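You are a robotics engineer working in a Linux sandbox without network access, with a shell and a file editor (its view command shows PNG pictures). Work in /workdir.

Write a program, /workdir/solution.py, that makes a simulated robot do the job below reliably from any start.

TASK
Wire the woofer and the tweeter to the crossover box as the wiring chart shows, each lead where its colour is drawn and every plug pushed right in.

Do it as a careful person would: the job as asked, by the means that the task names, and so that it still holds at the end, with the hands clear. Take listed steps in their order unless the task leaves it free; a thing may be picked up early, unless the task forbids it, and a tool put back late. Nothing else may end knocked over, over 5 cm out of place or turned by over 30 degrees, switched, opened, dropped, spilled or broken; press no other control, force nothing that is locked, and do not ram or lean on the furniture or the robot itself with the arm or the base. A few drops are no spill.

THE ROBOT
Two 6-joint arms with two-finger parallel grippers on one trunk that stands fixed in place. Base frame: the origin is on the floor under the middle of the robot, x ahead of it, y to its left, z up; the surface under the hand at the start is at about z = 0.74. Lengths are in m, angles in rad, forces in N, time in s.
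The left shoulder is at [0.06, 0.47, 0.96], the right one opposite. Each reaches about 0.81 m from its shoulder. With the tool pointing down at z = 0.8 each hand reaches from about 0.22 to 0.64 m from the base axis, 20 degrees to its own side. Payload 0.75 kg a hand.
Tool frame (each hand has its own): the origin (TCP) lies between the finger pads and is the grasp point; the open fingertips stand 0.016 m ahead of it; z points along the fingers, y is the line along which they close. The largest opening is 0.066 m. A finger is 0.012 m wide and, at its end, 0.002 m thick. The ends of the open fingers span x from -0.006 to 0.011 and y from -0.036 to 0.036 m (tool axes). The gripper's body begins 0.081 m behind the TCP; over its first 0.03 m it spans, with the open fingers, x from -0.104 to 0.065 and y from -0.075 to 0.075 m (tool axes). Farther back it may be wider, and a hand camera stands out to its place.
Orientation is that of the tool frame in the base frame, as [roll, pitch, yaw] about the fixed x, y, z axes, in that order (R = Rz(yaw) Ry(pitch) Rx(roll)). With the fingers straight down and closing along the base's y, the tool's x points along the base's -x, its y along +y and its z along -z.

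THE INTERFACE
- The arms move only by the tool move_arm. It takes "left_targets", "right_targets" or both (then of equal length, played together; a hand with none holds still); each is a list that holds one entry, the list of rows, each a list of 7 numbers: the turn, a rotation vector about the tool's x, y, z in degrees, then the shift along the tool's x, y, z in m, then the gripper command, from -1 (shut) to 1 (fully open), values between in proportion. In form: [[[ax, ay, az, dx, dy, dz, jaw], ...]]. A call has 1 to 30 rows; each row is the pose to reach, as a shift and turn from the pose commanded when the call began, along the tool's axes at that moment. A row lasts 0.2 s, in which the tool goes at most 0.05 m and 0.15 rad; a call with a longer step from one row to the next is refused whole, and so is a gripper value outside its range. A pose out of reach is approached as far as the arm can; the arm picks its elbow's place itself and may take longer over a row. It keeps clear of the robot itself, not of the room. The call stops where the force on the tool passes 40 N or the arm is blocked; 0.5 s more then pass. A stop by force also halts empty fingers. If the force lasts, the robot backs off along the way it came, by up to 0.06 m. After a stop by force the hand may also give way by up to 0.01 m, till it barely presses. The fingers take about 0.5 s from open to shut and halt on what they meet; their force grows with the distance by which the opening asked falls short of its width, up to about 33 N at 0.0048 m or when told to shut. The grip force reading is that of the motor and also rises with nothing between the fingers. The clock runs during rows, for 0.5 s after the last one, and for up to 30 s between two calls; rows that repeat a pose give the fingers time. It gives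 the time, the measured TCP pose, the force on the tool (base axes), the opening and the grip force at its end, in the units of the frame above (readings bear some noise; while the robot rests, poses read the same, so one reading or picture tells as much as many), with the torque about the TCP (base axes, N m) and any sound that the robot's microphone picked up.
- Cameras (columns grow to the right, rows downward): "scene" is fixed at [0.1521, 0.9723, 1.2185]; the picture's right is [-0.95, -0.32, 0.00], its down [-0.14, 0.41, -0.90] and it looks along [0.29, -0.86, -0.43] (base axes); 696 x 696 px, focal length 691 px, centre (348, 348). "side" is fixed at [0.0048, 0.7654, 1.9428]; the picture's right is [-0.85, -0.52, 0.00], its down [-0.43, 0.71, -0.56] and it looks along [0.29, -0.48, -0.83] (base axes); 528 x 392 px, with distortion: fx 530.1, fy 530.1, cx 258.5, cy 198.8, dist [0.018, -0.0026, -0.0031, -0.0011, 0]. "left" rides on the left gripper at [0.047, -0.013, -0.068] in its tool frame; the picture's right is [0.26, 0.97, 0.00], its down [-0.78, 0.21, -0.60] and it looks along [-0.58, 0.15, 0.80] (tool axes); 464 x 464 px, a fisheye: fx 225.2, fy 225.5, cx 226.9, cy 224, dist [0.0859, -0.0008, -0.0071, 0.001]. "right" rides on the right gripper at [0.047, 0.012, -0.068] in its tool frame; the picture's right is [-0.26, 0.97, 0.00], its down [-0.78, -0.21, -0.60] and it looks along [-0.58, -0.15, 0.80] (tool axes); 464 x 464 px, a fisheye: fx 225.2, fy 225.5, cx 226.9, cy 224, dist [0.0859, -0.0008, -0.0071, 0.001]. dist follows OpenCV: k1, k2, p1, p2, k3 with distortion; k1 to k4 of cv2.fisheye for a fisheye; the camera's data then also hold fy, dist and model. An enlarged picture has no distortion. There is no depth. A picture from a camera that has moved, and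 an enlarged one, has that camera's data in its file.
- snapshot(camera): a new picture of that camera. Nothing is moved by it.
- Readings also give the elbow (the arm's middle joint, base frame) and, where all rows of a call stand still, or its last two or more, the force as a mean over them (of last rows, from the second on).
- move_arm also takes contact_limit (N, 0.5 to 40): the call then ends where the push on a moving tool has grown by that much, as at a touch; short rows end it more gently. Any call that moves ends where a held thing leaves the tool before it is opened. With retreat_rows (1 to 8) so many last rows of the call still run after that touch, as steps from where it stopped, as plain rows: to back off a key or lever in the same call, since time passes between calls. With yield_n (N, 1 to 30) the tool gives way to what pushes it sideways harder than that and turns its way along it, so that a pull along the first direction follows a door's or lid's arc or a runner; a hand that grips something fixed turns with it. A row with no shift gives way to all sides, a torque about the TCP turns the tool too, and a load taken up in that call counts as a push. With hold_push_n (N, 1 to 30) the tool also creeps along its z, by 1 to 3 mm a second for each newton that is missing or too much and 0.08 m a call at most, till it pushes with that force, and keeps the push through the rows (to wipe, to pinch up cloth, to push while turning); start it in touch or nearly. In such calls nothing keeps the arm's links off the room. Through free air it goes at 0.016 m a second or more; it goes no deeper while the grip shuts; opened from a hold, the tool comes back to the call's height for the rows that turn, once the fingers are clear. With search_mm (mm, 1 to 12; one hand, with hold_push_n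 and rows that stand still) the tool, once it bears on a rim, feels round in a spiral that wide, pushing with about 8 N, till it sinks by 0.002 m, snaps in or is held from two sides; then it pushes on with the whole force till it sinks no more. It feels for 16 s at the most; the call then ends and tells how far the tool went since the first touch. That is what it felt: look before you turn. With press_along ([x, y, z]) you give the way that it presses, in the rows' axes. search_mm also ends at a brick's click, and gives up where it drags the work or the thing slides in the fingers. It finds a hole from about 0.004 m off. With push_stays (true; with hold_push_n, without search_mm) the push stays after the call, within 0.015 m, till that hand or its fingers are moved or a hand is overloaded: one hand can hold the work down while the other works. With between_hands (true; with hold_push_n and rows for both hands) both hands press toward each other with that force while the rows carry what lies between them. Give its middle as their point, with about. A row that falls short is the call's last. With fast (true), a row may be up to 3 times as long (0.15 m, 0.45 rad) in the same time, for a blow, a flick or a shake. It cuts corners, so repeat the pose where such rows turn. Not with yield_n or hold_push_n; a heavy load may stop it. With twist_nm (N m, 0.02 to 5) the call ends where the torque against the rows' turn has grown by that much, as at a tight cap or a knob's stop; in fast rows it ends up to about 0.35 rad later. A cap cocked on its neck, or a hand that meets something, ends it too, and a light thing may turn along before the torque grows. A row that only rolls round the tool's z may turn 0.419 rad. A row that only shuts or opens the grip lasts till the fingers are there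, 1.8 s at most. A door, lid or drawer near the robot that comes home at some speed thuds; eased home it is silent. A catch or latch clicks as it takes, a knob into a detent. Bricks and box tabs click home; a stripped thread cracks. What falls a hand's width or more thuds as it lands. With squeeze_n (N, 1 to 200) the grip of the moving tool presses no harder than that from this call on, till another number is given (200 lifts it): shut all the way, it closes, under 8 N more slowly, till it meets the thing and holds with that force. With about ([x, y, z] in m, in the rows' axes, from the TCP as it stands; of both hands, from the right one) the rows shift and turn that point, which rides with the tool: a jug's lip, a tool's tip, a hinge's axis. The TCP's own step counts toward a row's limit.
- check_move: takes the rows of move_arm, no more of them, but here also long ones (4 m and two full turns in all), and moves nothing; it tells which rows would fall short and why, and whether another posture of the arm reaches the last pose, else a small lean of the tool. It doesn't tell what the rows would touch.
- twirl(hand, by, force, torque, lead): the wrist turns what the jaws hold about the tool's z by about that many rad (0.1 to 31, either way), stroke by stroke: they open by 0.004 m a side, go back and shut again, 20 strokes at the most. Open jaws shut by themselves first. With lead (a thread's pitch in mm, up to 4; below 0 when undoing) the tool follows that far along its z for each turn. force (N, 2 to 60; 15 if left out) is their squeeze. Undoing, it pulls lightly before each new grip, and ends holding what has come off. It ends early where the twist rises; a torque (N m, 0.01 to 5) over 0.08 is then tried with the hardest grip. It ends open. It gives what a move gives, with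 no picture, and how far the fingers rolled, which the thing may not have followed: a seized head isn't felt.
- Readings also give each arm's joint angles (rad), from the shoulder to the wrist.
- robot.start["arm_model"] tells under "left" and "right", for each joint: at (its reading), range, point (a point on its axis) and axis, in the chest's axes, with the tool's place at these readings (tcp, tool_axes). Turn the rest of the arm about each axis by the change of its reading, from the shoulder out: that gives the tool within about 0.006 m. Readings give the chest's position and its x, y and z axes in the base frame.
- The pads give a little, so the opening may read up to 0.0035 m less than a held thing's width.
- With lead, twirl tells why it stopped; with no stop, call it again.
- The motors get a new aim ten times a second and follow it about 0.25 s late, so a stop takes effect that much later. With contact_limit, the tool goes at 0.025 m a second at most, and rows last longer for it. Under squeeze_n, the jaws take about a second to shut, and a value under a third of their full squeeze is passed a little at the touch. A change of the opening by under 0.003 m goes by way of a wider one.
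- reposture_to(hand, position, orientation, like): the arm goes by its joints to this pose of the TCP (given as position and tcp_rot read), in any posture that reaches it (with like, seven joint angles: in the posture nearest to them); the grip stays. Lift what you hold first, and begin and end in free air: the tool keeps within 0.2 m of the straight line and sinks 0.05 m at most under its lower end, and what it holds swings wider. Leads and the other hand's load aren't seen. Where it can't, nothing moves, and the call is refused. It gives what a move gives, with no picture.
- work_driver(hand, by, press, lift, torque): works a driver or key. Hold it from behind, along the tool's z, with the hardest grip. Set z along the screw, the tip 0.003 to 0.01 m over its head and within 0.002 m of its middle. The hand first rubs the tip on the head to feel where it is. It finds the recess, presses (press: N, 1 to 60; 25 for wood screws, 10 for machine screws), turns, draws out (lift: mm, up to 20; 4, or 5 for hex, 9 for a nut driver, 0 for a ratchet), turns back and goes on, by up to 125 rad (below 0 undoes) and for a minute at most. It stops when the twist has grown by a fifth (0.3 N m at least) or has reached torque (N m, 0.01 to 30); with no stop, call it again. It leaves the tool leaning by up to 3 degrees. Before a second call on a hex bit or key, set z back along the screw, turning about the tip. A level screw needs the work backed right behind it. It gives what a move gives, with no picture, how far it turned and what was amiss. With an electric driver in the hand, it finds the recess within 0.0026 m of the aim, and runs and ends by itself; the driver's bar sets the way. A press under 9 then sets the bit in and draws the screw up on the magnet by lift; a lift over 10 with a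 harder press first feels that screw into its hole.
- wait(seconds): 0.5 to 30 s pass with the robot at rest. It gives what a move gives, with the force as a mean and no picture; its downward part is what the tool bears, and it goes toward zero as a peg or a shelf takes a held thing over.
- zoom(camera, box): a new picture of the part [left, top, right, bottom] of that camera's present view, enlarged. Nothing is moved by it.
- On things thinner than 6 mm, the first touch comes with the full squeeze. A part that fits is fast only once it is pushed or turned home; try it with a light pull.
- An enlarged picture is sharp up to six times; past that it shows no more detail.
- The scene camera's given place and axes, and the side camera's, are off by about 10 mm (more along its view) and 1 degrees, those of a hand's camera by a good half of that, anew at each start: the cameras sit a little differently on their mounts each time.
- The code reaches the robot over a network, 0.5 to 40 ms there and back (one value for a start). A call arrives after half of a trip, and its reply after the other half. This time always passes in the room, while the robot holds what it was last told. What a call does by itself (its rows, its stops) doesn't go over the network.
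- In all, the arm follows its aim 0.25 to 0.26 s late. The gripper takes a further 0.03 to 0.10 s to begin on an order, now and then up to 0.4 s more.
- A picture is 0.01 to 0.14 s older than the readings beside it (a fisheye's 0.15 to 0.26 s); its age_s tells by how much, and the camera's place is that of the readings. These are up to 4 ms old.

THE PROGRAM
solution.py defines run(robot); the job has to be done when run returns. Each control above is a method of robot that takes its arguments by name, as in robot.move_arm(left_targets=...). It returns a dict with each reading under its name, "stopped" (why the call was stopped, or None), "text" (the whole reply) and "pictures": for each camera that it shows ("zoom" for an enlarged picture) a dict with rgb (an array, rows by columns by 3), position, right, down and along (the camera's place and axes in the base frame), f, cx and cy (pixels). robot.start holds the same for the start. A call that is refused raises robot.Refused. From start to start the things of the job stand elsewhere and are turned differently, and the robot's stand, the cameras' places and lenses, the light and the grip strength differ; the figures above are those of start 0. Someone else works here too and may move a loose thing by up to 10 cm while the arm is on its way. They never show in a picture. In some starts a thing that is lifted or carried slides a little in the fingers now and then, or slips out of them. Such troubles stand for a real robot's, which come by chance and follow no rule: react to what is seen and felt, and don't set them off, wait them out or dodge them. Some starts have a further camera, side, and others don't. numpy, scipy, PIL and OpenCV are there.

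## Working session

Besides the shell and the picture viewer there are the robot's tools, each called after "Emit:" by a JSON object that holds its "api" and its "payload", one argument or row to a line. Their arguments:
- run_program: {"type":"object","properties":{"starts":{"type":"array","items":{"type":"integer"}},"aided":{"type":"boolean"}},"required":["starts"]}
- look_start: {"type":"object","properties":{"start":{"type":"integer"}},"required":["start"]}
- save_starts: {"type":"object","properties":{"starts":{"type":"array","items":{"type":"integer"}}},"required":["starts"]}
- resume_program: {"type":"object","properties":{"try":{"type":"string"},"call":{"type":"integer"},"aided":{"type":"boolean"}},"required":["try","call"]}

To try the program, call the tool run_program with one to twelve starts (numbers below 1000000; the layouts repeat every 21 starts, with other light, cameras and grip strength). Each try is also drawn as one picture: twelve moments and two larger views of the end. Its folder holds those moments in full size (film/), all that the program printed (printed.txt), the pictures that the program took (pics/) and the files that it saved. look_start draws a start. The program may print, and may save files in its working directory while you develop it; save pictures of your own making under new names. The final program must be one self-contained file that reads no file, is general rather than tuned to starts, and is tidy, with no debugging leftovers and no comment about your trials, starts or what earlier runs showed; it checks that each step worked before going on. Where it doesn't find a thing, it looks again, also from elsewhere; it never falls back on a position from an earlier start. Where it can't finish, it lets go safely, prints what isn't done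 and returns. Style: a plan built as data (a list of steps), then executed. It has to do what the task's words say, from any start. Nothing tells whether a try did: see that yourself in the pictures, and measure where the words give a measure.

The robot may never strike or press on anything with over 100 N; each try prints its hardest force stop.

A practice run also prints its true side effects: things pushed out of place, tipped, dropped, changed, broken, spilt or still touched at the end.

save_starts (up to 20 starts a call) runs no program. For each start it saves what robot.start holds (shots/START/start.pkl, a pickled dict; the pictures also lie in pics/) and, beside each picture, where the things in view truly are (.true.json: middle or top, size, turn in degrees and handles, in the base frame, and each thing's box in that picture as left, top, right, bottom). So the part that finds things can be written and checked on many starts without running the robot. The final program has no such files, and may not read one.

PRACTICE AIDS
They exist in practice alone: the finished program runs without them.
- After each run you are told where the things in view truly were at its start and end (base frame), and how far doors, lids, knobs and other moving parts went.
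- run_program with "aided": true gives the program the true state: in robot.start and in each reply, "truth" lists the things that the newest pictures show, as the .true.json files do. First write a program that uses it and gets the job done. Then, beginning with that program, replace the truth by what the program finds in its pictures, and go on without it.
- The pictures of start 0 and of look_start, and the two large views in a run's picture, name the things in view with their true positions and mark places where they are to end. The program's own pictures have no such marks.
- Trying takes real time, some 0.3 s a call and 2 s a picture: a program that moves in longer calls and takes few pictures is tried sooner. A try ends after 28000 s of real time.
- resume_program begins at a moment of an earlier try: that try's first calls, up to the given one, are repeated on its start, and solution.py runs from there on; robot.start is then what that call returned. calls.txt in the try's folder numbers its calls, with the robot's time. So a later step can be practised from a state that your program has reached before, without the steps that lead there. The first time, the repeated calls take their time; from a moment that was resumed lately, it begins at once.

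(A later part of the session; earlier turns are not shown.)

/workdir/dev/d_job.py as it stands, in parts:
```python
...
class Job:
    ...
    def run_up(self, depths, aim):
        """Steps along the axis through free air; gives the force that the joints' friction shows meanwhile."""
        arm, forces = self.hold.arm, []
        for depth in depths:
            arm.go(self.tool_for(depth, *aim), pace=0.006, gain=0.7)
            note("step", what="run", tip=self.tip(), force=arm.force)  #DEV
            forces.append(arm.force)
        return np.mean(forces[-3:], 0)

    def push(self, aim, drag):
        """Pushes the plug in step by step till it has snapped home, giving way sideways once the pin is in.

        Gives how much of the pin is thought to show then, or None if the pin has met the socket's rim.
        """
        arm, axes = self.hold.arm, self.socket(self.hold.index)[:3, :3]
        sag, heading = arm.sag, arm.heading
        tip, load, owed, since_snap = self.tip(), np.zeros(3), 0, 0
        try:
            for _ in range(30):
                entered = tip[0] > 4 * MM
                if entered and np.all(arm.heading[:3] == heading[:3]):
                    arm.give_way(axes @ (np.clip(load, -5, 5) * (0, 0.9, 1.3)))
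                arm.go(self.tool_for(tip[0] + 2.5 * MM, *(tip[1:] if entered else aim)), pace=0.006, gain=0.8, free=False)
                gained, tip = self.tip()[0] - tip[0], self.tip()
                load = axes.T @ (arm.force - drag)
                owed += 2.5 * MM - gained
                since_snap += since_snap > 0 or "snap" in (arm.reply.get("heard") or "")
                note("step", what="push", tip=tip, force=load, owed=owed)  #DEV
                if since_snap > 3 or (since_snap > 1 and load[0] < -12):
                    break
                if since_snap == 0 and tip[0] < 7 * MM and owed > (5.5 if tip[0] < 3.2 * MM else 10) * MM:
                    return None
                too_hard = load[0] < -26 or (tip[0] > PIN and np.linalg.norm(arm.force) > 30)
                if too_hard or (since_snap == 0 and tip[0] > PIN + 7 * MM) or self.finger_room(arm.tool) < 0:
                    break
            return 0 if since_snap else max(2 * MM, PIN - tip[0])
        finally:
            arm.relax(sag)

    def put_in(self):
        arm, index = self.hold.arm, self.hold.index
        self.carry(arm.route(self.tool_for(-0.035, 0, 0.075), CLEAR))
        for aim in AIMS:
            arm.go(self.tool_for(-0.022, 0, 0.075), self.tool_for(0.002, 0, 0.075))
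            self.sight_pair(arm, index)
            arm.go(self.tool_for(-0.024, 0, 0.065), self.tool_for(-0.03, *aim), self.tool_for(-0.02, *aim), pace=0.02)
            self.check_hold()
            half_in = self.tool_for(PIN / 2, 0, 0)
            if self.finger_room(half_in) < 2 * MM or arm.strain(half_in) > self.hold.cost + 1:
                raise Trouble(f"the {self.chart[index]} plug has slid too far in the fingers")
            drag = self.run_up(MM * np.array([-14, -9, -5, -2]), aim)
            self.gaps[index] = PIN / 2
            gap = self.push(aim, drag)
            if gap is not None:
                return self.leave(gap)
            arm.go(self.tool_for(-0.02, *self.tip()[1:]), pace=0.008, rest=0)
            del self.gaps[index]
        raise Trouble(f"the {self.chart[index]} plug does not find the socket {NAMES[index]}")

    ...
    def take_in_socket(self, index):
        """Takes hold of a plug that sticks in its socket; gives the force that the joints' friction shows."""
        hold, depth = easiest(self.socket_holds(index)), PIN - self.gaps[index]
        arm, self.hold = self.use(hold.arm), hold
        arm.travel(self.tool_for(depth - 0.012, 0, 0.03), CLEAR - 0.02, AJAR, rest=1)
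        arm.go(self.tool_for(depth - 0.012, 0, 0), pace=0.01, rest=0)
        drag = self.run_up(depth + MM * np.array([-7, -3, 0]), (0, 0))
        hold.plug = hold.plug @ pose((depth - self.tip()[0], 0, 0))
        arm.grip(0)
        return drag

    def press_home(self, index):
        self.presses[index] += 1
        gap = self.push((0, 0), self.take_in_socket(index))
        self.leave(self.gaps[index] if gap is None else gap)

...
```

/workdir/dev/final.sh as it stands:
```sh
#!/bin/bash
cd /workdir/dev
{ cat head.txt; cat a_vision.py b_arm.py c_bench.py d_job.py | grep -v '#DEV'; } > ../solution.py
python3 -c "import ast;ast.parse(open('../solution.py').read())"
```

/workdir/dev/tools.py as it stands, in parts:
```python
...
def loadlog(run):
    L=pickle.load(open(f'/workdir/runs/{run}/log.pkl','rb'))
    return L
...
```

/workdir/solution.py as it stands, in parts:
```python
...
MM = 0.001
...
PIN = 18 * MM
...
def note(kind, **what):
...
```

```bash
cd /workdir/dev; cat > t68.py <<'E'
"""pushes: peak force against the headings of the run-up"""
from tools import *
from collections import Counter
rows=[]
for d in sorted(sum((glob.glob('/workdir/runs/'+p+'*') for p in sys.argv[1:]),[])):
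    run=os.path.basename(d); L=loadlog(run); cur=[]
    for e in L:
        if e['kind']=='send': r=e['reply']; F=np.array(r.get(e['side']+'_mean force',r[e['side']+'_wrist_force']))
        if e['kind']=='go': g=e
        if e['kind']=='step' and e['what'] in('run','push'): cur.append((e['what'],''.join('-0+'[int(h)+1] for h in g['heading'][:3]),np.linalg.norm(F),e['call'],e['force']))
        if e['kind'] in('look','trouble') and cur:
            R=[c[1] for c in cur if c[0]=='run']; P=[c for c in cur if c[0]=='push']
            if P: rows.append((max(c[2] for c in P),run,int(run.split('start')[1])%21,cur[0][3],R,Counter(c[1] for c in P),len(P)))
            cur=[]
print(len(rows),np.histogram([r[0] for r in rows],[0,18,21,24,27,30,33,36,99])[0])
for name,f in(('last',lambda R:R[-1]),('most',lambda R:max(R[::-1],key=R.count))):
    for sl in(slice(0,3),slice(1,3)):
        sh=np.array([sum(n for h,n in r[5].items() if h[sl]==f(r[4])[sl])/r[6] for r in rows]); pk=np.array([r[0] for r in rows])
        print(name,sl,'share<.5:',(sh<.5).sum(),'peak',pk[sh<.5].mean().round(1),pk[sh>=.5].mean().round(1))
for r in sorted(rows,key=lambda r:-r[0])[:16]: print(round(r[0]),*r[1:4],' '.join(r[4]),dict(r[5]))
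E
python3 t68.py 030 031 032 033
```

```text
398 [ 40 172 146  31   6   2   1   0]
last slice(0, 3, None) share<.5: 7 peak 27.7 20.9
last slice(1, 3, None) share<.5: 3 peak 32.8 20.9
most slice(0, 3, None) share<.5: 0 peak nan 21.0
most slice(1, 3, None) share<.5: 0 peak nan 21.0
34 033_start430 10 80 -+- -+- -+- --+ {'-+-': 12, '--+': 1}
32 031_start349 13 372 -+- -+- -+- --+ {'-+-': 20}
32 030_start223 13 265 -+- -+- -+- --- {'-+-': 15, '--+': 1, '-++': 1}
30 033_start430 10 106 -+- -+- -+- {'-+-': 7}
29 032_start401 2 158 -+- -+- ++- {'-+-': 8}
28 031_start309 15 204 -+- -+- -+- -+- {'-+-': 11}
28 031_start301 7 235 -+- -+- -+- -+- {'-+-': 11}
28 031_start330 15 127 -+- -+- -+- -+- {'-+-': 12}
27 031_start309 15 418 -+- -+- -+- -+- {'-+-': 12}
27 030_start238 7 63 -+- -+- -+- -+- {'-+-': 11, '++-': 1}
27 033_start434 14 319 -+- -+- -+- -+- {'-+-': 10, '--+': 1}
27 030_start254 2 157 -+- -+- -+- -+- {'++-': 3, '-+-': 8}
26 030_start217 7 235 -+- -+- -+- -+- {'-+-': 11}
26 033_start435 15 252 -+- -+- -+- -+- {'-+-': 11, '-++': 1}
26 030_start254 2 69 -+- -+- -+- ++- {'-+-': 10, '++-': 2}
26 032_start403 4 422 -+- -+- -+- -+- {'-+-': 12}/workdir/dev/t68.py:19: RuntimeWarning: Mean of empty slice.
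  print(name,sl,'share<.5:',(sh<.5).sum(),'peak',pk[sh<.5].mean().round(1),pk[sh>=.5].mean().round(1))
numpy/_core/_methods.py:144: RuntimeWarning: invalid value encountered in scalar divide
  ret = ret.dtype.type(ret / rcount)
```

```bash
cd /workdir/dev; python3 - <<'E'
s=open('d_job.py').read()
def rep(a,b):
    global s
    assert s.count(a)==1,a
    s=s.replace(a,b)
rep('''        """Steps along the axis through free air; gives the force that the joints' friction shows meanwhile."""
        arm, forces = self.hold.arm, []
''','''        """Steps along the axis through free air.

        Gives the way that shoulder and elbow mostly turn meanwhile, and the force that their friction then shows.
        """
        arm, forces = self.hold.arm, {}
''')
rep('''            forces.append(arm.force)
        return np.mean(forces[-3:], 0)
''','''            forces.setdefault(tuple(arm.heading[1:3]), []).append(arm.force)
        heading = max(forces, key=lambda heading: len(forces[heading]))
        return heading, np.mean(forces[heading][-3:], 0)
''')
rep("def push(self, aim, drag):","def push(self, aim, heading, drag):")
rep('''        sag, heading = arm.sag, arm.heading
        tip, load, owed, since_snap = self.tip(), np.zeros(3), 0, 0
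''','''        sag, tip, load, owed, since_snap = arm.sag, self.tip(), np.zeros(3), 0, 0
''')
rep("np.all(arm.heading[:3] == heading[:3])","tuple(arm.heading[1:3]) == heading")
rep('''            drag = self.run_up(MM * np.array([-14, -9, -5, -2]), aim)''','''            heading, drag = self.run_up(MM * np.array([-14, -9, -5, -2]), aim)''')
rep("gap = self.push(aim, drag)","gap = self.push(aim, heading, drag)")
rep('''sticks in its socket; gives the force that the joints' friction shows."""''','''sticks in its socket; gives what the run-up to it has shown."""''')
rep("        drag = self.run_up(depth","        heading, drag = self.run_up(depth")
rep("        return drag\n","        return heading, drag\n")
rep("self.push((0, 0), self.take_in_socket(index))","self.push((0, 0), *self.take_in_socket(index))")
rep("too_hard = load[0] < -26 or (tip[0] > PIN and np.linalg.norm(arm.force) > 30)","too_hard = load[0] < -26 or np.linalg.norm(arm.force) > (30 if tip[0] > PIN else 33)")
open('d_job.py','w').write(s)
E
cat x_exp7.py; ./final.sh; cd ..; awk 'length>128' solution.py | cut -c1-150; awk 'length>120' solution.py | wc -l; wc solution.py
cat > dev/lint.py <<'E'
import ast,collections
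src=open('/workdir/solution.py').read(); t=ast.parse(src)
loads=collections.Counter(n.id for n in ast.walk(t) if isinstance(n,ast.Name) and isinstance(n.ctx,ast.Load))
attrs=collections.Counter(n.attr for n in ast.walk(t) if isinstance(n,ast.Attribute) and isinstance(n.ctx,ast.Load))
for n in t.body:
    names=[a.asname or a.name for a in n.names] if isinstance(n,(ast.Import,ast.ImportFrom)) else [n.name] if isinstance(n,(ast.FunctionDef,ast.ClassDef)) else [x.id for tg in getattr(n,'targets',[]) for x in ast.walk(tg) if isinstance(x,ast.Name)]
    for x in names:
        if not loads[x]: print('unused top',x)
for n in ast.walk(t):
    if isinstance(n,ast.Attribute) and isinstance(n.ctx,ast.Store) and not attrs[n.attr]: print('attr',n.attr,n.lineno)
    if isinstance(n,ast.FunctionDef):
        if not loads[n.name] and not attrs[n.name] and n.name[:2]!='__': print('def',n.name)
        L={x.id for x in ast.walk(n) if isinstance(x,ast.Name) and isinstance(x.ctx,ast.Load)}
        for x in {x.id for x in ast.walk(n) if isinstance(x,ast.Name) and isinstance(x.ctx,ast.Store)}|{a.arg for a in n.args.args}:
            if x not in L and x not in('_','self'): print('local',n.name,x)
print('note(' in src)
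E
python3 dev/lint.py
```

```text
_ws, _put_in, _go = Job.wiring_steps, Job.put_in, Arm.go
EXP = dict(count=None)


def wiring_steps(self):
    EXP["rng"] = rng = np.random.default_rng(int(self.pairs[0][1, 3] * 1e6))
    order = rng.permutation(8)
    EXP.update(job=self, todo={int(i): ("drop" if k < 3 else "slide") for k, i in enumerate(order[:6])})
    return _ws(self)


def put_in(self):
    EXP["kind"] = EXP["todo"].pop(self.hold.index, None)
    EXP["count"] = int(EXP["rng"].integers(1, 13)) if EXP["kind"] else None
    try:
        _put_in(self)
    finally:
        EXP["count"] = None


def go(self, *a, **k):
    _go(self, *a, **k)
    if EXP["count"] is not None and EXP["job"].hold:
        EXP["count"] -= 1
        if EXP["count"] == 0:
            EXP["count"], job, rng = None, EXP["job"], EXP["rng"]
            if EXP["kind"] == "drop":
                print("drop", job.hold.index, (job.tip() * 1000).round(), "call", LAST["n"])
                self.grip(0.02)
                self.send([self.command], 3)
                self.jaw = -1.0
                raise Trouble("the held thing left the tool")
            d, p = rng.uniform(-4, 4, 2) * MM * (1, 0.4), rng.uniform(-8, 8) * DEG
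            print("slide", job.hold.index, (job.tip() * 1000).round(), (d * 1000).round(1), round(p / DEG), "call", LAST["n"])
            job.hold.plug = job.hold.plug @ pose((d[0], 0, d[1]), (0, p, 0))


Job.wiring_steps, Job.put_in, Arm.go = wiring_steps, put_in, go
        places = grid(self.socket(hold.index)[0, 3] + np.arange(-8, 0) * 0.022, here[1] + span(0.18, 0.02), [TABLE + HALF_WIDTH])
        too_far = any(apart(plug, self.plugged(index)) > CABLE_LENGTH + 0.06 for index in self.gaps if self.chart[index] == colour)
                if score > 0.45 and all(np.linalg.norm(apply(inv(other), plug[:3, 3]) / (3, 1, 1)) > 0.011 for _, other in kept):
23
 1658 10342 83814 solution.py
unused top run
def run
attr seen 192
False
```

```bash
cd /workdir/dev && ls && cat final.sh && cat build.sh && python3 lint.py; wc -l a_vision.py b_arm.py c_bench.py d_job.py
```

```text
a_vision.py
b_arm.py
build.sh
c_bench.py
d_job.py
final.sh
gr.py
head.txt
lay.py
lint.py
mkstate.py
nl.py
old
s_state.py
show.py
t1.py
t10.py
t11.py
t12.py
t13.py
t14.py
t15.py
t16.py
t17.py
t18.py
t19.py
t2.py
t20.py
t21.py
t22.py
t23.py
t24.py
t25.py
t26.py
t27.py
t28.py
t29.py
t3.py
t30.py
t31.py
t32.py
t33.py
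t34.py
t35.py
t36.py
t37.py
t38.py
t39.py
t4.py
t40.py
t41.py
t42.py
t43.py
t44.py
t45.py
t46.py
t47.py
t48.py
t49.py
t5.py
t50.py
t51.py
t52.py
t53.py
t54.py
t55.py
t56.py
t57.py
t58.py
t59.py
t6.py
t60.py
t61.py
t62.py
t63.py
t64.py
t65.py
t66.py
t67.py
t68.py
t7.py
t8.py
t9.py
tl.py
tools.py
tr.py
x_exp1.py
x_exp2.py
x_exp3.py
x_exp4.py
x_exp5.py
x_exp6.py
x_exp7.py
z_dev.py
#!/bin/bash
cd /workdir/dev
{ cat head.txt; cat a_vision.py b_arm.py c_bench.py d_job.py | grep -v '#DEV'; } > ../solution.py
python3 -c "import ast;ast.parse(open('../solution.py').read())"
#!/bin/bash
cd /workdir/dev; cat "$@" z_dev.py > ../solution.py; python3 -c "import ast;ast.parse(open('../solution.py').read())"
unused top run
def run
attr seen 192
False
  534 a_vision.py
  218 b_arm.py
  188 c_bench.py
  729 d_job.py
 1669 total
```

```bash
cd /workdir/dev && cat a_vision.py
```

```text
from collections import Counter, namedtuple
from copy import copy
from dataclasses import dataclass, replace
from functools import cache, partial

import cv2
import numpy as np
from scipy.optimize import least_squares
from scipy.spatial.transform import Rotation

MM = 0.001
DEG = np.pi / 180
TABLE = 0.74


class Trouble(Exception):
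    """A step did not work; the text says what was seen or felt."""


# ---------------------------------------------------------------- poses


def pose(shift=(0, 0, 0), turn=(0, 0, 0)):
    """A 4x4 pose from a shift and a rotation vector."""
    T = np.eye(4)
    T[:3, :3] = cv2.Rodrigues(np.array(turn, float))[0]
    T[:3, 3] = shift
    return T


def inv(T):
    return np.linalg.inv(T)


def apply(T, points):
    return np.asarray(points) @ T[:3, :3].T + T[:3, 3]


def turn_of(T):
    return Rotation.from_matrix(T[:3, :3]).as_rotvec()


def yaw_of(T):
    return np.arctan2(T[1, 0], T[0, 0])


def level(position, yaw):
    return pose(position, (0, 0, yaw))


def apart(first, second):
    return np.linalg.norm(first[:3, 3] - second[:3, 3])


def unit(v):
    return v / (np.linalg.norm(v, axis=-1, keepdims=True) + 1e-12)


def grid(*axes):
    return np.stack(np.meshgrid(*axes, indexing="ij"), -1).reshape(-1, len(axes))


def span(reach, step):
    n = int(round(reach / step))
    return np.arange(-n, n + 1) * step


# ---------------------------------------------------------------- pictures


class View:
    """One picture, its lens, and the camera's pose in the room."""

    def __init__(self, picture, place):
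        rgb = picture["rgb"].astype(np.float32)
        lit = rgb[rgb[..., 1] >= np.percentile(rgb[..., 1], 55)] + 1
        self.rgb = rgb / np.median(lit / lit[:, 1:2], 0)
        self.place, self.maps = place, {}
        self.focal = np.array([picture["f"], picture.get("fy", picture["f"])])
        self.centre = np.array([picture["cx"], picture["cy"]])
        self.fisheye = picture["dist"] if picture.get("model") == "fisheye" else None
        self.hidden = np.zeros(self.rgb.shape[:2], np.float32)
        if self.fisheye is not None:
            rows, columns = np.indices(self.hidden.shape)
            self.hidden[np.hypot(columns - self.centre[0], rows - self.centre[1]) > 1.19 * self.focal[0]] = 1

    def pixels(self, points):
        """Pixels of points given in the camera's frame."""
        if self.fisheye is None:
            return points[..., :2] / np.maximum(points[..., 2:], 1e-4) * self.focal + self.centre
        radius = np.hypot(points[..., 0], points[..., 1]) + 1e-12
        angle = np.arctan2(radius, points[..., 2])
        bent = angle * np.polyval([*self.fisheye[::-1], 1], np.minimum(angle, 1.3) ** 2)
        return points[..., :2] * (bent / radius)[..., None] * self.focal + self.centre

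    def project(self, points):
        return self.pixels(apply(inv(self.place), points))

    def ray(self, pixel):
        """The unit direction, in the room, in which a pixel looks."""
        flat = (np.asarray(pixel, float) - self.centre) / self.focal
        if self.fisheye is not None:
            bent = angle = np.linalg.norm(flat) + 1e-9
            for _ in range(8):
                angle = bent / np.polyval([*self.fisheye[::-1], 1], angle ** 2)
            flat = flat * np.tan(min(angle, 1.5)) / bent
        return self.place[:3, :3] @ unit(np.r_[flat, 1])

    def channel(self, weights):
        if weights not in self.maps:
            self.maps[weights] = cv2.GaussianBlur(self.rgb @ np.array(weights, np.float32), (0, 0), 0.9)
        return self.maps[weights]

    def tint(self, colour):
        if colour not in self.maps:
            self.maps[colour] = tint(self.rgb, colour)
        return self.maps[colour]


def sample(image, pixels):
    """Image values at an array of pixels; NaN outside the picture."""
    flat = (pixels - 0.5).astype(np.float32).reshape(-1, 2)
    rows = np.resize(flat, (len(flat) // 1024 + 1, 1024, 2))
    values = cv2.remap(image, rows, None, cv2.INTER_LINEAR, borderValue=(np.nan,) * 4)
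    return values.reshape(-1, *image.shape[2:])[:len(flat)].reshape(pixels.shape[:-1] + image.shape[2:])


def hull_mask(view, solids, margin=0):
    """The pixels covered by convex solids, each given by its corners in the room."""
    mask = np.zeros(view.rgb.shape[:2], np.uint8)
    for corners in solids:
        between = (corners[:, None] + corners[None]).reshape(-1, 3) / 2
        pixels = np.clip(view.project(between) - 0.5, -3000, 3000)
        cv2.fillConvexPoly(mask, cv2.convexHull(np.round(pixels).astype(np.int32)), 1)
    return cv2.dilate(mask, np.ones((2 * margin + 1,) * 2, np.uint8)).astype(np.float32)


def find_edges(image, pixels, normals, reach, contrast):
    """Along each normal, the place of the steepest rise within reach, and whether there is one."""
    steps = np.arange(-reach - 1, reach + 1.01, 0.5)
    profile = sample(image, pixels[:, None] + steps[None, :, None] * normals[:, None])
    rise = np.nan_to_num(profile[:, 2:] - profile[:, :-2])
    favour = 1 - 0.4 * (steps[2:-2] / reach) ** 2
    best = np.argmax(rise[:, 1:-1] * favour, axis=1) + 1
    before, peak, after = (rise[np.arange(len(rise)), best + k] for k in (-1, 0, 1))
    nudge = np.clip(0.5 * (before - after) / np.minimum(before - 2 * peak + after, -1e-6), -1, 1)
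    found = (peak > contrast) & (peak >= 0.97 * np.maximum(before, after))
    return pixels + (steps[best + 1] + 0.5 * nudge)[:, None] * normals, found


class Fit:
    """A model's pose, refined until its outline lies on the picture's edges.

    outline(T) yields (points, pixel normals, image) for the model at pose T; the image rises
    across the edge along the normals. The pose is start @ pose(x), with spread as the prior on x.
    """

    def __init__(self, view, outline, start, spread, reaches, first=None, contrast=3.0):
        spread = np.array(spread, float)
        x = np.zeros(6) if first is None else np.array(first, float)
        to_camera = inv(view.place) @ start
        for reach in reaches:
            T = start @ pose(x[:3], x[3:])
            parts = []
            for points, normals, image in outline(T):
                pixels = view.project(apply(T, points))
                seen = sample(view.hidden, pixels) < 0.5
                edges, found = find_edges(image, pixels, normals, reach, contrast)
                parts.append((points, normals, edges, seen, found & seen))
            points, normals, edges, seen, found = (np.concatenate(p) for p in zip(*parts))

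            def misses(x):
                return np.sum((view.pixels(apply(to_camera @ pose(x[:3], x[3:]), points)) - edges) * normals, 1)

            for _ in range(4):
                miss = misses(x)
                slope = np.stack([(misses(x + step) - miss) / 1e-6 for step in np.eye(6) * 1e-6], 1)
                weight = found / (1 + (miss / (0.3 * reach)) ** 2) ** 2 / max(0.3 * reach, 0.8) ** 2
                knowledge = slope.T @ (slope * weight[:, None]) + np.diag(spread ** -2)
                x = x - np.linalg.solve(knowledge, slope.T @ (weight * miss) + x / spread ** 2)
        self.pose = start @ pose(x[:3], x[3:])
        self.change = x
        self.points, self.seen = points, seen
        self.good = found & (np.abs(misses(x)) < 0.45 * reaches[-1])
        self.share = self.good.sum() / max(seen.sum(), 1)
        self.covariance = np.linalg.inv(knowledge)


def flat_normals(view, T, points, tangents, outward):
    """Pixel normals of model edges, pointing the way that outward does."""
    at = view.project(apply(T, points))
    along = view.project(apply(T, points + 1e-4 * tangents)) - at
    normals = unit(np.c_[along[:, 1], -along[:, 0]])
    away = view.project(apply(T, points + 1e-4 * outward)) - at
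    return normals * np.sign(np.sum(normals * away, 1))[:, None]


# ---------------------------------------------------------------- the fingers

# One finger in the tool frame, y counted outward from its pad: three straight edges of its
# outline with the side on which they are free, and two convex solids that cover it.
FINGER_EDGES = MM * np.array([[[8.64, 0, 16.04], [-1.1, 0, 16.04]],
                              [[-1.1, 0, 16.04], [-17.37, 4.38, -30.7]],
                              [[13.15, 11.24, -5.7], [8.64, 2.15, 16.04]]])
FINGER_FREE = np.array([[0, -1, 0], [0, -1, 0], [0, 1, 1]])
FINGER_SOLIDS = [MM * np.array([[8.64, 0, 16], [-1.1, 0, 16], [8.64, 2.2, 16], [-1.1, 2.2, 16], [-25.5, 6.6, -54],
                                [-25.5, 24, -54], [19.5, 4.8, -36], [19.5, 23, -36]]),
                 MM * np.array([[x, y, z] for x, z in ((19, -33), (26, -38), (29, -45), (29, -53), (24, -64), (14, -80),
                                                       (-22, -80), (-25, -52))
                                for y in (0.1 * (16 - z), 23.5)])]


def both_fingers(points, opening):
    right = points + [0, opening / 2, 0]
    return [right, right * [1, -1, 1]]


def finger_solids(tool, opening):
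    return [apply(tool, s) for solid in FINGER_SOLIDS for s in both_fingers(solid, opening)]


def calibrate_mount(picture, nominal, opening):
    """The camera's true pose in the tool frame, from where the fingers show; None if they don't."""
    view = View(picture, np.eye(4))
    image = view.channel((0.34, 0.33, 0.33))
    ends = np.concatenate(both_fingers(FINGER_EDGES, opening))
    share = np.linspace(0.12, 0.88, 14)[None, :, None]
    on_tool = (ends[:, :1] * (1 - share) + ends[:, 1:] * share).reshape(-1, 3)
    points = apply(inv(nominal), on_tool)
    tangents = np.repeat(unit(ends[:, 1] - ends[:, 0]), 14, 0) @ nominal[:3, :3]
    outward = np.repeat(np.r_[FINGER_FREE, FINGER_FREE * [1, -1, 1]], 14, 0) @ nominal[:3, :3]

    def outline(T):
        return [(points, flat_normals(view, T, points, tangents, outward), image)]

    shifts = grid(span(12 * MM, MM), span(12 * MM, MM), span(21 * MM, 1.5 * MM))
    pixels = view.pixels(points[None] + shifts[:, None])
    step = outline(np.eye(4))[0][1] * view.focal[0] / 110
    score = np.nansum(np.clip(sample(image, pixels + step) - sample(image, pixels - step), -50, 50), 1)
    fit = Fit(view, outline, np.eye(4), [6 * MM] * 3 + [0.5 * DEG] * 3, (6, 3, 2, 1.5),
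              first=np.r_[shifts[np.argmax(score)], 0, 0, 0])
    return nominal @ inv(fit.pose) if fit.share > 0.7 else None


# ---------------------------------------------------------------- a pair of sockets

# The pair's frame lies on the panel midway between its sockets: x into the box, y left, z up.
SOCKET_HEIGHT = 0.039
SOCKET_SIDE = 26 * MM
DISC = 11 * MM


def pair_marks():
    """Points and outward normals on the two discs and on the + and - printed under them."""
    points, outward = [], []
    for side in (1, -1):
        for angle in np.linspace(0, 2 * np.pi, 48, endpoint=False):
            outward.append(np.array([0, np.cos(angle), np.sin(angle)]))
            points.append([0, side * SOCKET_SIDE, 0] + DISC * outward[-1])
        middle = np.array([0, side * SOCKET_SIDE, -24 * MM])
        y, z = np.eye(3)[1:]
        for along, across in ((y, z), (z, y))[:2 if side > 0 else 1]:
            for s in (1, -1):
                for t in (-4.8, -3, 3, 4.8):
                    points.append(middle + MM * (t * along + 1.3 * s * across))
                    outward.append(s * across)
                for t in (-0.3, 0.3):
                    points.append(middle + MM * (6 * s * along + t * across))
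                    outward.append(s * along)
    return np.array(points), np.array(outward)


MARKS, MARKS_OUT = pair_marks()
ON_RED_DISC = np.arange(len(MARKS)) < 48


def pair_scores(view, poses, gap=1.3 * MM):
    """How well each pose lays the pair's marks on dark-to-light edges, from 0 to 1."""
    rgb, scores = cv2.GaussianBlur(view.rgb, (0, 0), 0.7) + 8, []
    for in_camera in np.array_split(inv(view.place) @ poses, len(poses) // 2000 + 1):
        inner, on_edge, outer = (view.pixels((MARKS + out * MARKS_OUT) @ in_camera[:, :3, :3].transpose(0, 2, 1)
                                             + in_camera[:, None, :3, 3]) for out in (-gap, 0, gap))
        inner, outer, seen = sample(rgb, inner), sample(rgb, outer), sample(view.hidden, on_edge) < 0.5
        edge = np.clip(np.log(outer[..., 1] / inner[..., 1]) / 0.45, -1, 1)
        red = np.log(inner[..., 0] / inner[..., 1] * outer[..., 1] / outer[..., 0]) > 0.35
        edge = np.where(red == ON_RED_DISC, edge, np.minimum(edge, 0))
        scores.append(np.nansum(edge * seen, 1) / np.maximum(seen.sum(1), 0.4 * len(MARKS)))
    return np.concatenate(scores)


def fit_pair(view, guess, spread, first=None):
    image = view.channel((0, 1, 0))
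    tangents = np.cross(MARKS_OUT, [1, 0, 0])
    scale = view.focal[0] / np.linalg.norm(guess[:3, 3] - view.place[:3, 3])

    def outline(T):
        return [(MARKS, flat_normals(view, T, MARKS, tangents, MARKS_OUT), image)]

    reaches = [max(r * MM * scale, 1.5) for r in (2.5, 1.5, 0.8, 0.4, 0.3)]
    return Fit(view, outline, guess, spread, reaches, first)


def find_pairs(view):
    """Every pair of sockets that the picture shows, as fits."""
    rgb = cv2.GaussianBlur(view.rgb, (0, 0), 0.7) + 8
    red = (rgb[..., 0] > 1.9 * rgb[..., 1]) & (rgb[..., 0] > 1.7 * rgb[..., 2]) & (view.hidden < 0.5)
    eye, fits = view.place[:3, 3], []
    for contour in cv2.findContours(red.astype(np.uint8), cv2.RETR_EXTERNAL, cv2.CHAIN_APPROX_NONE)[0]:
        if cv2.contourArea(contour) < 25:
            continue
        middle, sizes, _ = cv2.minAreaRect(contour)
        ray = view.ray(np.add(middle, 0.5))
        width = np.linalg.norm(view.ray(np.add(middle, [0.5 + max(sizes) / 2, 0.5])) - ray) * 2
        if min(sizes) < 0.3 * max(sizes) or ray[0] < 0.2:
            continue
        poses = []
        for distance in 2 * DISC / width * np.exp(span(0.3, 0.04)):
            spot = eye + distance * ray
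            if abs(spot[2] - TABLE - SOCKET_HEIGHT) < 0.02 + 0.1 * distance:
                poses += [level(spot, yaw) @ pose(turn=(roll, 0, 0)) @ pose((0, -SOCKET_SIDE, 0))
                          for yaw in span(30 * DEG, 7.5 * DEG) for roll in span(6 * DEG, 2 * DEG)]
        if not poses:
            continue
        scores = pair_scores(view, np.array(poses))
        if scores.max() > 0.4:
            fit = fit_pair(view, poses[np.argmax(scores)], [0.03] * 3 + [6 * DEG, 6 * DEG, 15 * DEG])
            if fit.good.sum() > 0.55 * len(MARKS):
                fits.append(fit)
    return fits


# ---------------------------------------------------------------- a plug

# The plug's frame lies in the middle of its barrel: x along the pin, z up.
PIN = 18 * MM
FRONT = 15 * MM
TIP = np.array([FRONT + PIN, 0, 0])
HALF_WIDTH = 6 * MM
GOLD = (-0.5, -0.5, 1)
# Channel weights in which each colour is darker than the table.
COLOURS = {"red": (-1, 0.5, 0.5), "black": (0.34, 0.33, 0.33), "yellow": GOLD, "blue": (0.8, 0.2, -1)}


def ring(x, radius, squareness=2.0):
    angle = np.linspace(0, 2 * np.pi, 24, endpoint=False)
    c, s = np.cos(angle), np.sin(angle)
    r = radius / (np.abs(c) ** squareness + np.abs(s) ** squareness) ** (1 / squareness)
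    return MM * np.c_[np.full(24, x), r * c, r * s]


PLUG_SOLIDS = [np.r_[ring(15, 5.3, 4), ring(14.3, 6, 4), ring(-14.3, 6, 4), ring(-15, 5.3, 4)],
               np.r_[ring(-15, 3.8), ring(-25, 2.7)],
               np.r_[ring(15, 1.7), ring(31.5, 1.7), ring(33, 1.0)]]
CABLE_END = np.r_[ring(-21, 2.2), ring(-27, 3.5)]


def plug_outline(view, colour, pin=True, roll=15 * DEG):
    """The outline function of a plug: the rim of the union of its sleeve, pin and barrel, which is rolled that far."""
    images = [view.channel(COLOURS[colour])] * 2 + [view.channel(GOLD)] * pin
    solids = [apply(pose(turn=(roll, 0, 0)), solid) for solid in [*PLUG_SOLIDS, CABLE_END]]

    def outline(T):
        corners = [view.project(apply(T, solid)).astype(np.float32) for solid in solids]
        rims = [cv2.convexHull(c, returnPoints=False)[:, 0] for c in corners]
        parts = []
        for k, (solid, image) in enumerate(zip(solids, images)):
            loop = np.r_[rims[k], rims[k][0]]
            way = np.r_[0, np.cumsum(np.linalg.norm(np.diff(corners[k][loop], axis=0), axis=1))]
            marks = np.linspace(0, way[-1], (90, 36, 44)[k], endpoint=False) + 1e-3
            side = np.searchsorted(way, marks) - 1
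            share = ((marks - way[side]) / np.diff(way)[side])[:, None]
            points = solid[loop[side]] * (1 - share) + solid[loop[side + 1]] * share
            along = corners[k][loop[side + 1]] - corners[k][loop[side]]
            normals = unit(np.c_[along[:, 1], -along[:, 0]])
            pixels = view.project(apply(T, points))
            free = np.array([all(cv2.pointPolygonTest(corners[j][rims[j]], tuple(p), True) < -1.5
                                 for j in range(len(corners)) if j != k) for p in pixels])
            parts.append((points[free], normals[free], image))
        return parts

    return outline


def fit_plug(view, colour, guess, spread, first=None, pin=True):
    """The best fit of a plug, whose squarish barrel may be rolled any way."""
    scale = view.focal[0] / np.linalg.norm(guess[:3, 3] - view.place[:3, 3])
    reaches, fits = [max(r * MM * scale, 1.5) for r in (2, 1.3, 0.8, 0.6, 0.5)], []
    for roll in np.array([0, 15, -15, 30, -30, 45]) * DEG:
        fits.append(Fit(view, plug_outline(view, colour, pin, roll), guess, spread, reaches, first, contrast=1.5))
        if fits[-1].share > 0.88:
            break
    return max(fits, key=lambda fit: fit.share)


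def track_plug(view, colour, guess, shifts, turns, spread, pin=True):
    """A fit of a plug that lies near the guess, begun at the best of so many shifts and turns in its own frame."""
    scale = view.focal[0] / np.linalg.norm(guess[:3, 3] - view.place[:3, 3])
    outline, best = plug_outline(view, colour, pin), (-np.inf, None)
    for turn in turns:
        T, score = guess @ pose(turn=turn), 0
        for points, normals, image in outline(T):
            pixels = view.project(apply(T, points)[None] + (shifts @ guess[:3, :3].T)[:, None])
            step = normals * max(0.7 * MM * scale, 1.0)
            rise = np.nan_to_num(sample(image, pixels + step) - sample(image, pixels - step))
            score += np.sum(np.tanh(rise / 15) * (sample(view.hidden, pixels) < 0.5), 1)
        if score.max() > best[0]:
            best = score.max(), np.r_[shifts[np.argmax(score)], turn]
    return fit_plug(view, colour, guess, spread, best[1], pin)


def tint(rgb, colour):
    """How much each pixel looks like a colour, from 0 to 1. For black only differences count: 1 is much darker."""
    r, g, b = np.moveaxis(np.nan_to_num(rgb, nan=200) + 8, -1, 0)
    if colour == "black":
        top = np.maximum(np.maximum(r, g), b)
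        coloured = np.clip(4 - 6 * np.minimum(np.minimum(r, g), b) / top, 0, 1)
        return ((1 - coloured) * np.log(260 / top) / 0.5).astype(np.float32)
    if colour == "red":
        value = np.minimum(0.74 - np.maximum(g, b) / r, b / g - 0.65)
    elif colour == "yellow":
        value = np.minimum(0.8 - b / g, g / r - 0.66)
    else:
        value = 0.78 - r / b
    return np.clip(0.5 + 5 * value, 0, 1).astype(np.float32)


def other_leads(view, colour):
    """The pixels of a close view that show a lead of another colour, or a shadow as dark as the black one."""
    leads = np.any([view.tint(other) > (1.8 if other == "black" else 0.7) for other in COLOURS if other != colour], 0)
    thick = cv2.getStructuringElement(cv2.MORPH_ELLIPSE, (13, 13))
    return cv2.morphologyEx((leads & (view.hidden < 0.5)).astype(np.float32), cv2.MORPH_OPEN, thick)


def covered_share(view, colour, plug):
    """Along how much of a plug's barrel another lead lies on it."""
    top = apply(plug, grid(span(12 * MM, MM), span(4 * MM, MM), [HALF_WIDTH])).reshape(25, -1, 3)
    return np.mean(np.any(sample(other_leads(view, colour), view.project(top)) > 0.5, 1))


def best_plug_pose(view, colour, poses, shifts):
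    """The score, up to about 1, and the pose at which a plug's outline best parts its colour from the rest."""
    scale = view.focal[0] / np.linalg.norm(poses[0][:3, 3] - view.place[:3, 3])
    body, gold = view.tint(colour), view.tint("yellow")
    outline, best = plug_outline(view, colour), (-1, None)
    fan = np.c_[grid(np.arange(0, 12, 3), span(6, 1.5)), np.zeros(36)].reshape(4, 9, 3) * MM
    for T in poses:
        score = 0
        for (points, normals, _), image, gap in zip(outline(T), (body, body, gold), (2.0, 1.8, 1.5)):
            pixels = view.project(apply(T, points)[None] + shifts[:, None])
            step = normals * max(gap * MM * scale, 1.0)
            drop = np.clip(np.nan_to_num(sample(image, pixels - step) - sample(image, pixels + step)), -1, 1)
            score += np.sum(drop * (sample(view.hidden, pixels) < 0.5), 1) / 130
        T = pose(shifts[np.argmax(score)]) @ T
        behind, ahead = (np.nan_to_num(sample(body, view.project(apply(T, fan + [x, 0, 0])))).max(1).mean()
                         for x in (-41 * MM, 41 * MM))
        score = score.max() + 0.15 * np.clip(behind - ahead, -1, 1)
        if score > best[0]:
            best = score, T
    return best


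def find_bars(image, step):
    """The (index, direction) of the barrel-sized bars that stand out in a map of the table."""
    for operation, size in ((cv2.MORPH_OPEN, 3), (cv2.MORPH_CLOSE, 5), (cv2.MORPH_OPEN, 7)):
        image = cv2.morphologyEx(image, operation, cv2.getStructuringElement(cv2.MORPH_ELLIPSE, (size, size)))
    cells = grid(span(21 * MM, step), span(21 * MM, step))
    yaws, responses = np.arange(0, 180, 15) * DEG, []
    for yaw in yaws:
        along, across = (cells @ level((0, 0, 0), yaw)[:2, :2]).T
        bars = [(np.abs(along) < 14 * MM) & (np.abs(across - side) < half)
                for side, half in ((0, 5 * MM), (14 * MM, 2.5 * MM), (-14 * MM, 2.5 * MM))]
        core, left, right = (cv2.filter2D(image, -1, (bar / bar.sum()).reshape(2 * [int(len(cells) ** 0.5)])) for bar in bars)
        responses.append(core - np.maximum(left, right))
    best = np.max(responses, 0)
    best, bars = best * (best >= cv2.dilate(best, np.ones((9, 9), np.uint8))), []
    while best.max() > 0.3 and len(bars) < 8:
        row, column = np.unravel_index(np.argmax(best), best.shape)
        bars.append(((row, column), yaws[np.argmax([r[row, column] for r in responses])]))
        cv2.circle(best, (int(column), int(row)), int(16 * MM / step), 0, -1)
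    return bars


def find_plugs(view, colours, on_bench):
    """The plugs that lie where on_bench(points) allows, as (colour, score, fit)."""
    step, height, eye = 1.5 * MM, TABLE + HALF_WIDTH, view.place[:3, 3]
    reach = span(1.5 * (eye[2] - height), step)
    spots = np.c_[grid(reach, reach) + eye[:2], np.full(len(reach) ** 2, height)].reshape(len(reach), -1, 3)
    pixels = view.project(spots)
    usable = (sample(view.hidden, pixels) < 0.5) & on_bench(spots.reshape(-1, 3)).reshape(len(reach), -1)
    if not usable.any():
        return []
    crop = np.ix_(*(np.flatnonzero(usable.any(axis)) for axis in (1, 0)))
    spots, from_above, found = spots[crop], sample(view.rgb, pixels[crop]), []
    slides = grid(span(24 * MM, 2 * MM), span(7.5 * MM, 1.5 * MM), [0])
    for colour in colours:
        for cell, direction in find_bars(tint(from_above, colour) * usable[crop], step):
            yaws = direction + np.r_[span(22.5, 7.5), 180 + span(22.5, 7.5)] * DEG
            shifts = apply(level((0, 0, 0), direction), slides)
            score, guess = best_plug_pose(view, colour, [level(spots[cell], yaw) for yaw in yaws], shifts)
            if score > 0.45:
                spread = [5 * MM, 5 * MM, 1.5 * MM, 3 * DEG, 2 * DEG, 10 * DEG]
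                fit = fit_plug(view, colour, guess, spread)
                found.append((colour, 0.6 * score + 0.4 * fit.share, fit))
    return found


# ---------------------------------------------------------------- the chart


def read_chart(view, crossover):
    """The colour drawn at each socket from left to right, or None.

    A level line across the chart just under its sockets meets eight strokes, two of each colour.
    """
    across, up = span(0.24, MM)[::-1], np.arange(0.03, 0.35, MM)
    spots = apply(crossover, np.insert(grid(up, across)[:, ::-1], 0, 0.25, axis=1))
    pixels = view.project(spots).reshape(len(up), len(across), 2)
    rgb, clear = sample(view.rgb, pixels), sample(view.hidden, pixels) < 0.5
    tints = {colour: tint(rgb, colour) for colour in COLOURS}
    tints["black"] = 0.85 * cv2.morphologyEx(tints["black"], cv2.MORPH_TOPHAT, np.ones((15, 15), np.uint8))
    strokes = {colour: (image > 0.5) & clear for colour, image in tints.items()}
    chromatic = np.any([mask for colour, mask in strokes.items() if colour != "black"], 0)
    strokes["black"] &= cv2.dilate(chromatic.astype(np.uint8), np.ones((5, 7), np.uint8)) == 0
    votes = Counter()
    for row in range(len(up)):
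        met = []
        for colour, mask in strokes.items():
            ends = np.flatnonzero(np.diff(np.r_[0, mask[row], 0])).reshape(-1, 2)
            met += [(first, colour) for first, last in ends if 2 <= last - first <= 12]
        order = tuple(colour for _, colour in sorted(met))
        if sorted(order) == sorted(2 * list(COLOURS)):
            votes[order] += 1
    ranked = votes.most_common(2) + [(None, 0)] * 2
    return ranked[0][0] if ranked[0][1] >= max(4, 3 * ranked[1][1]) else None
```

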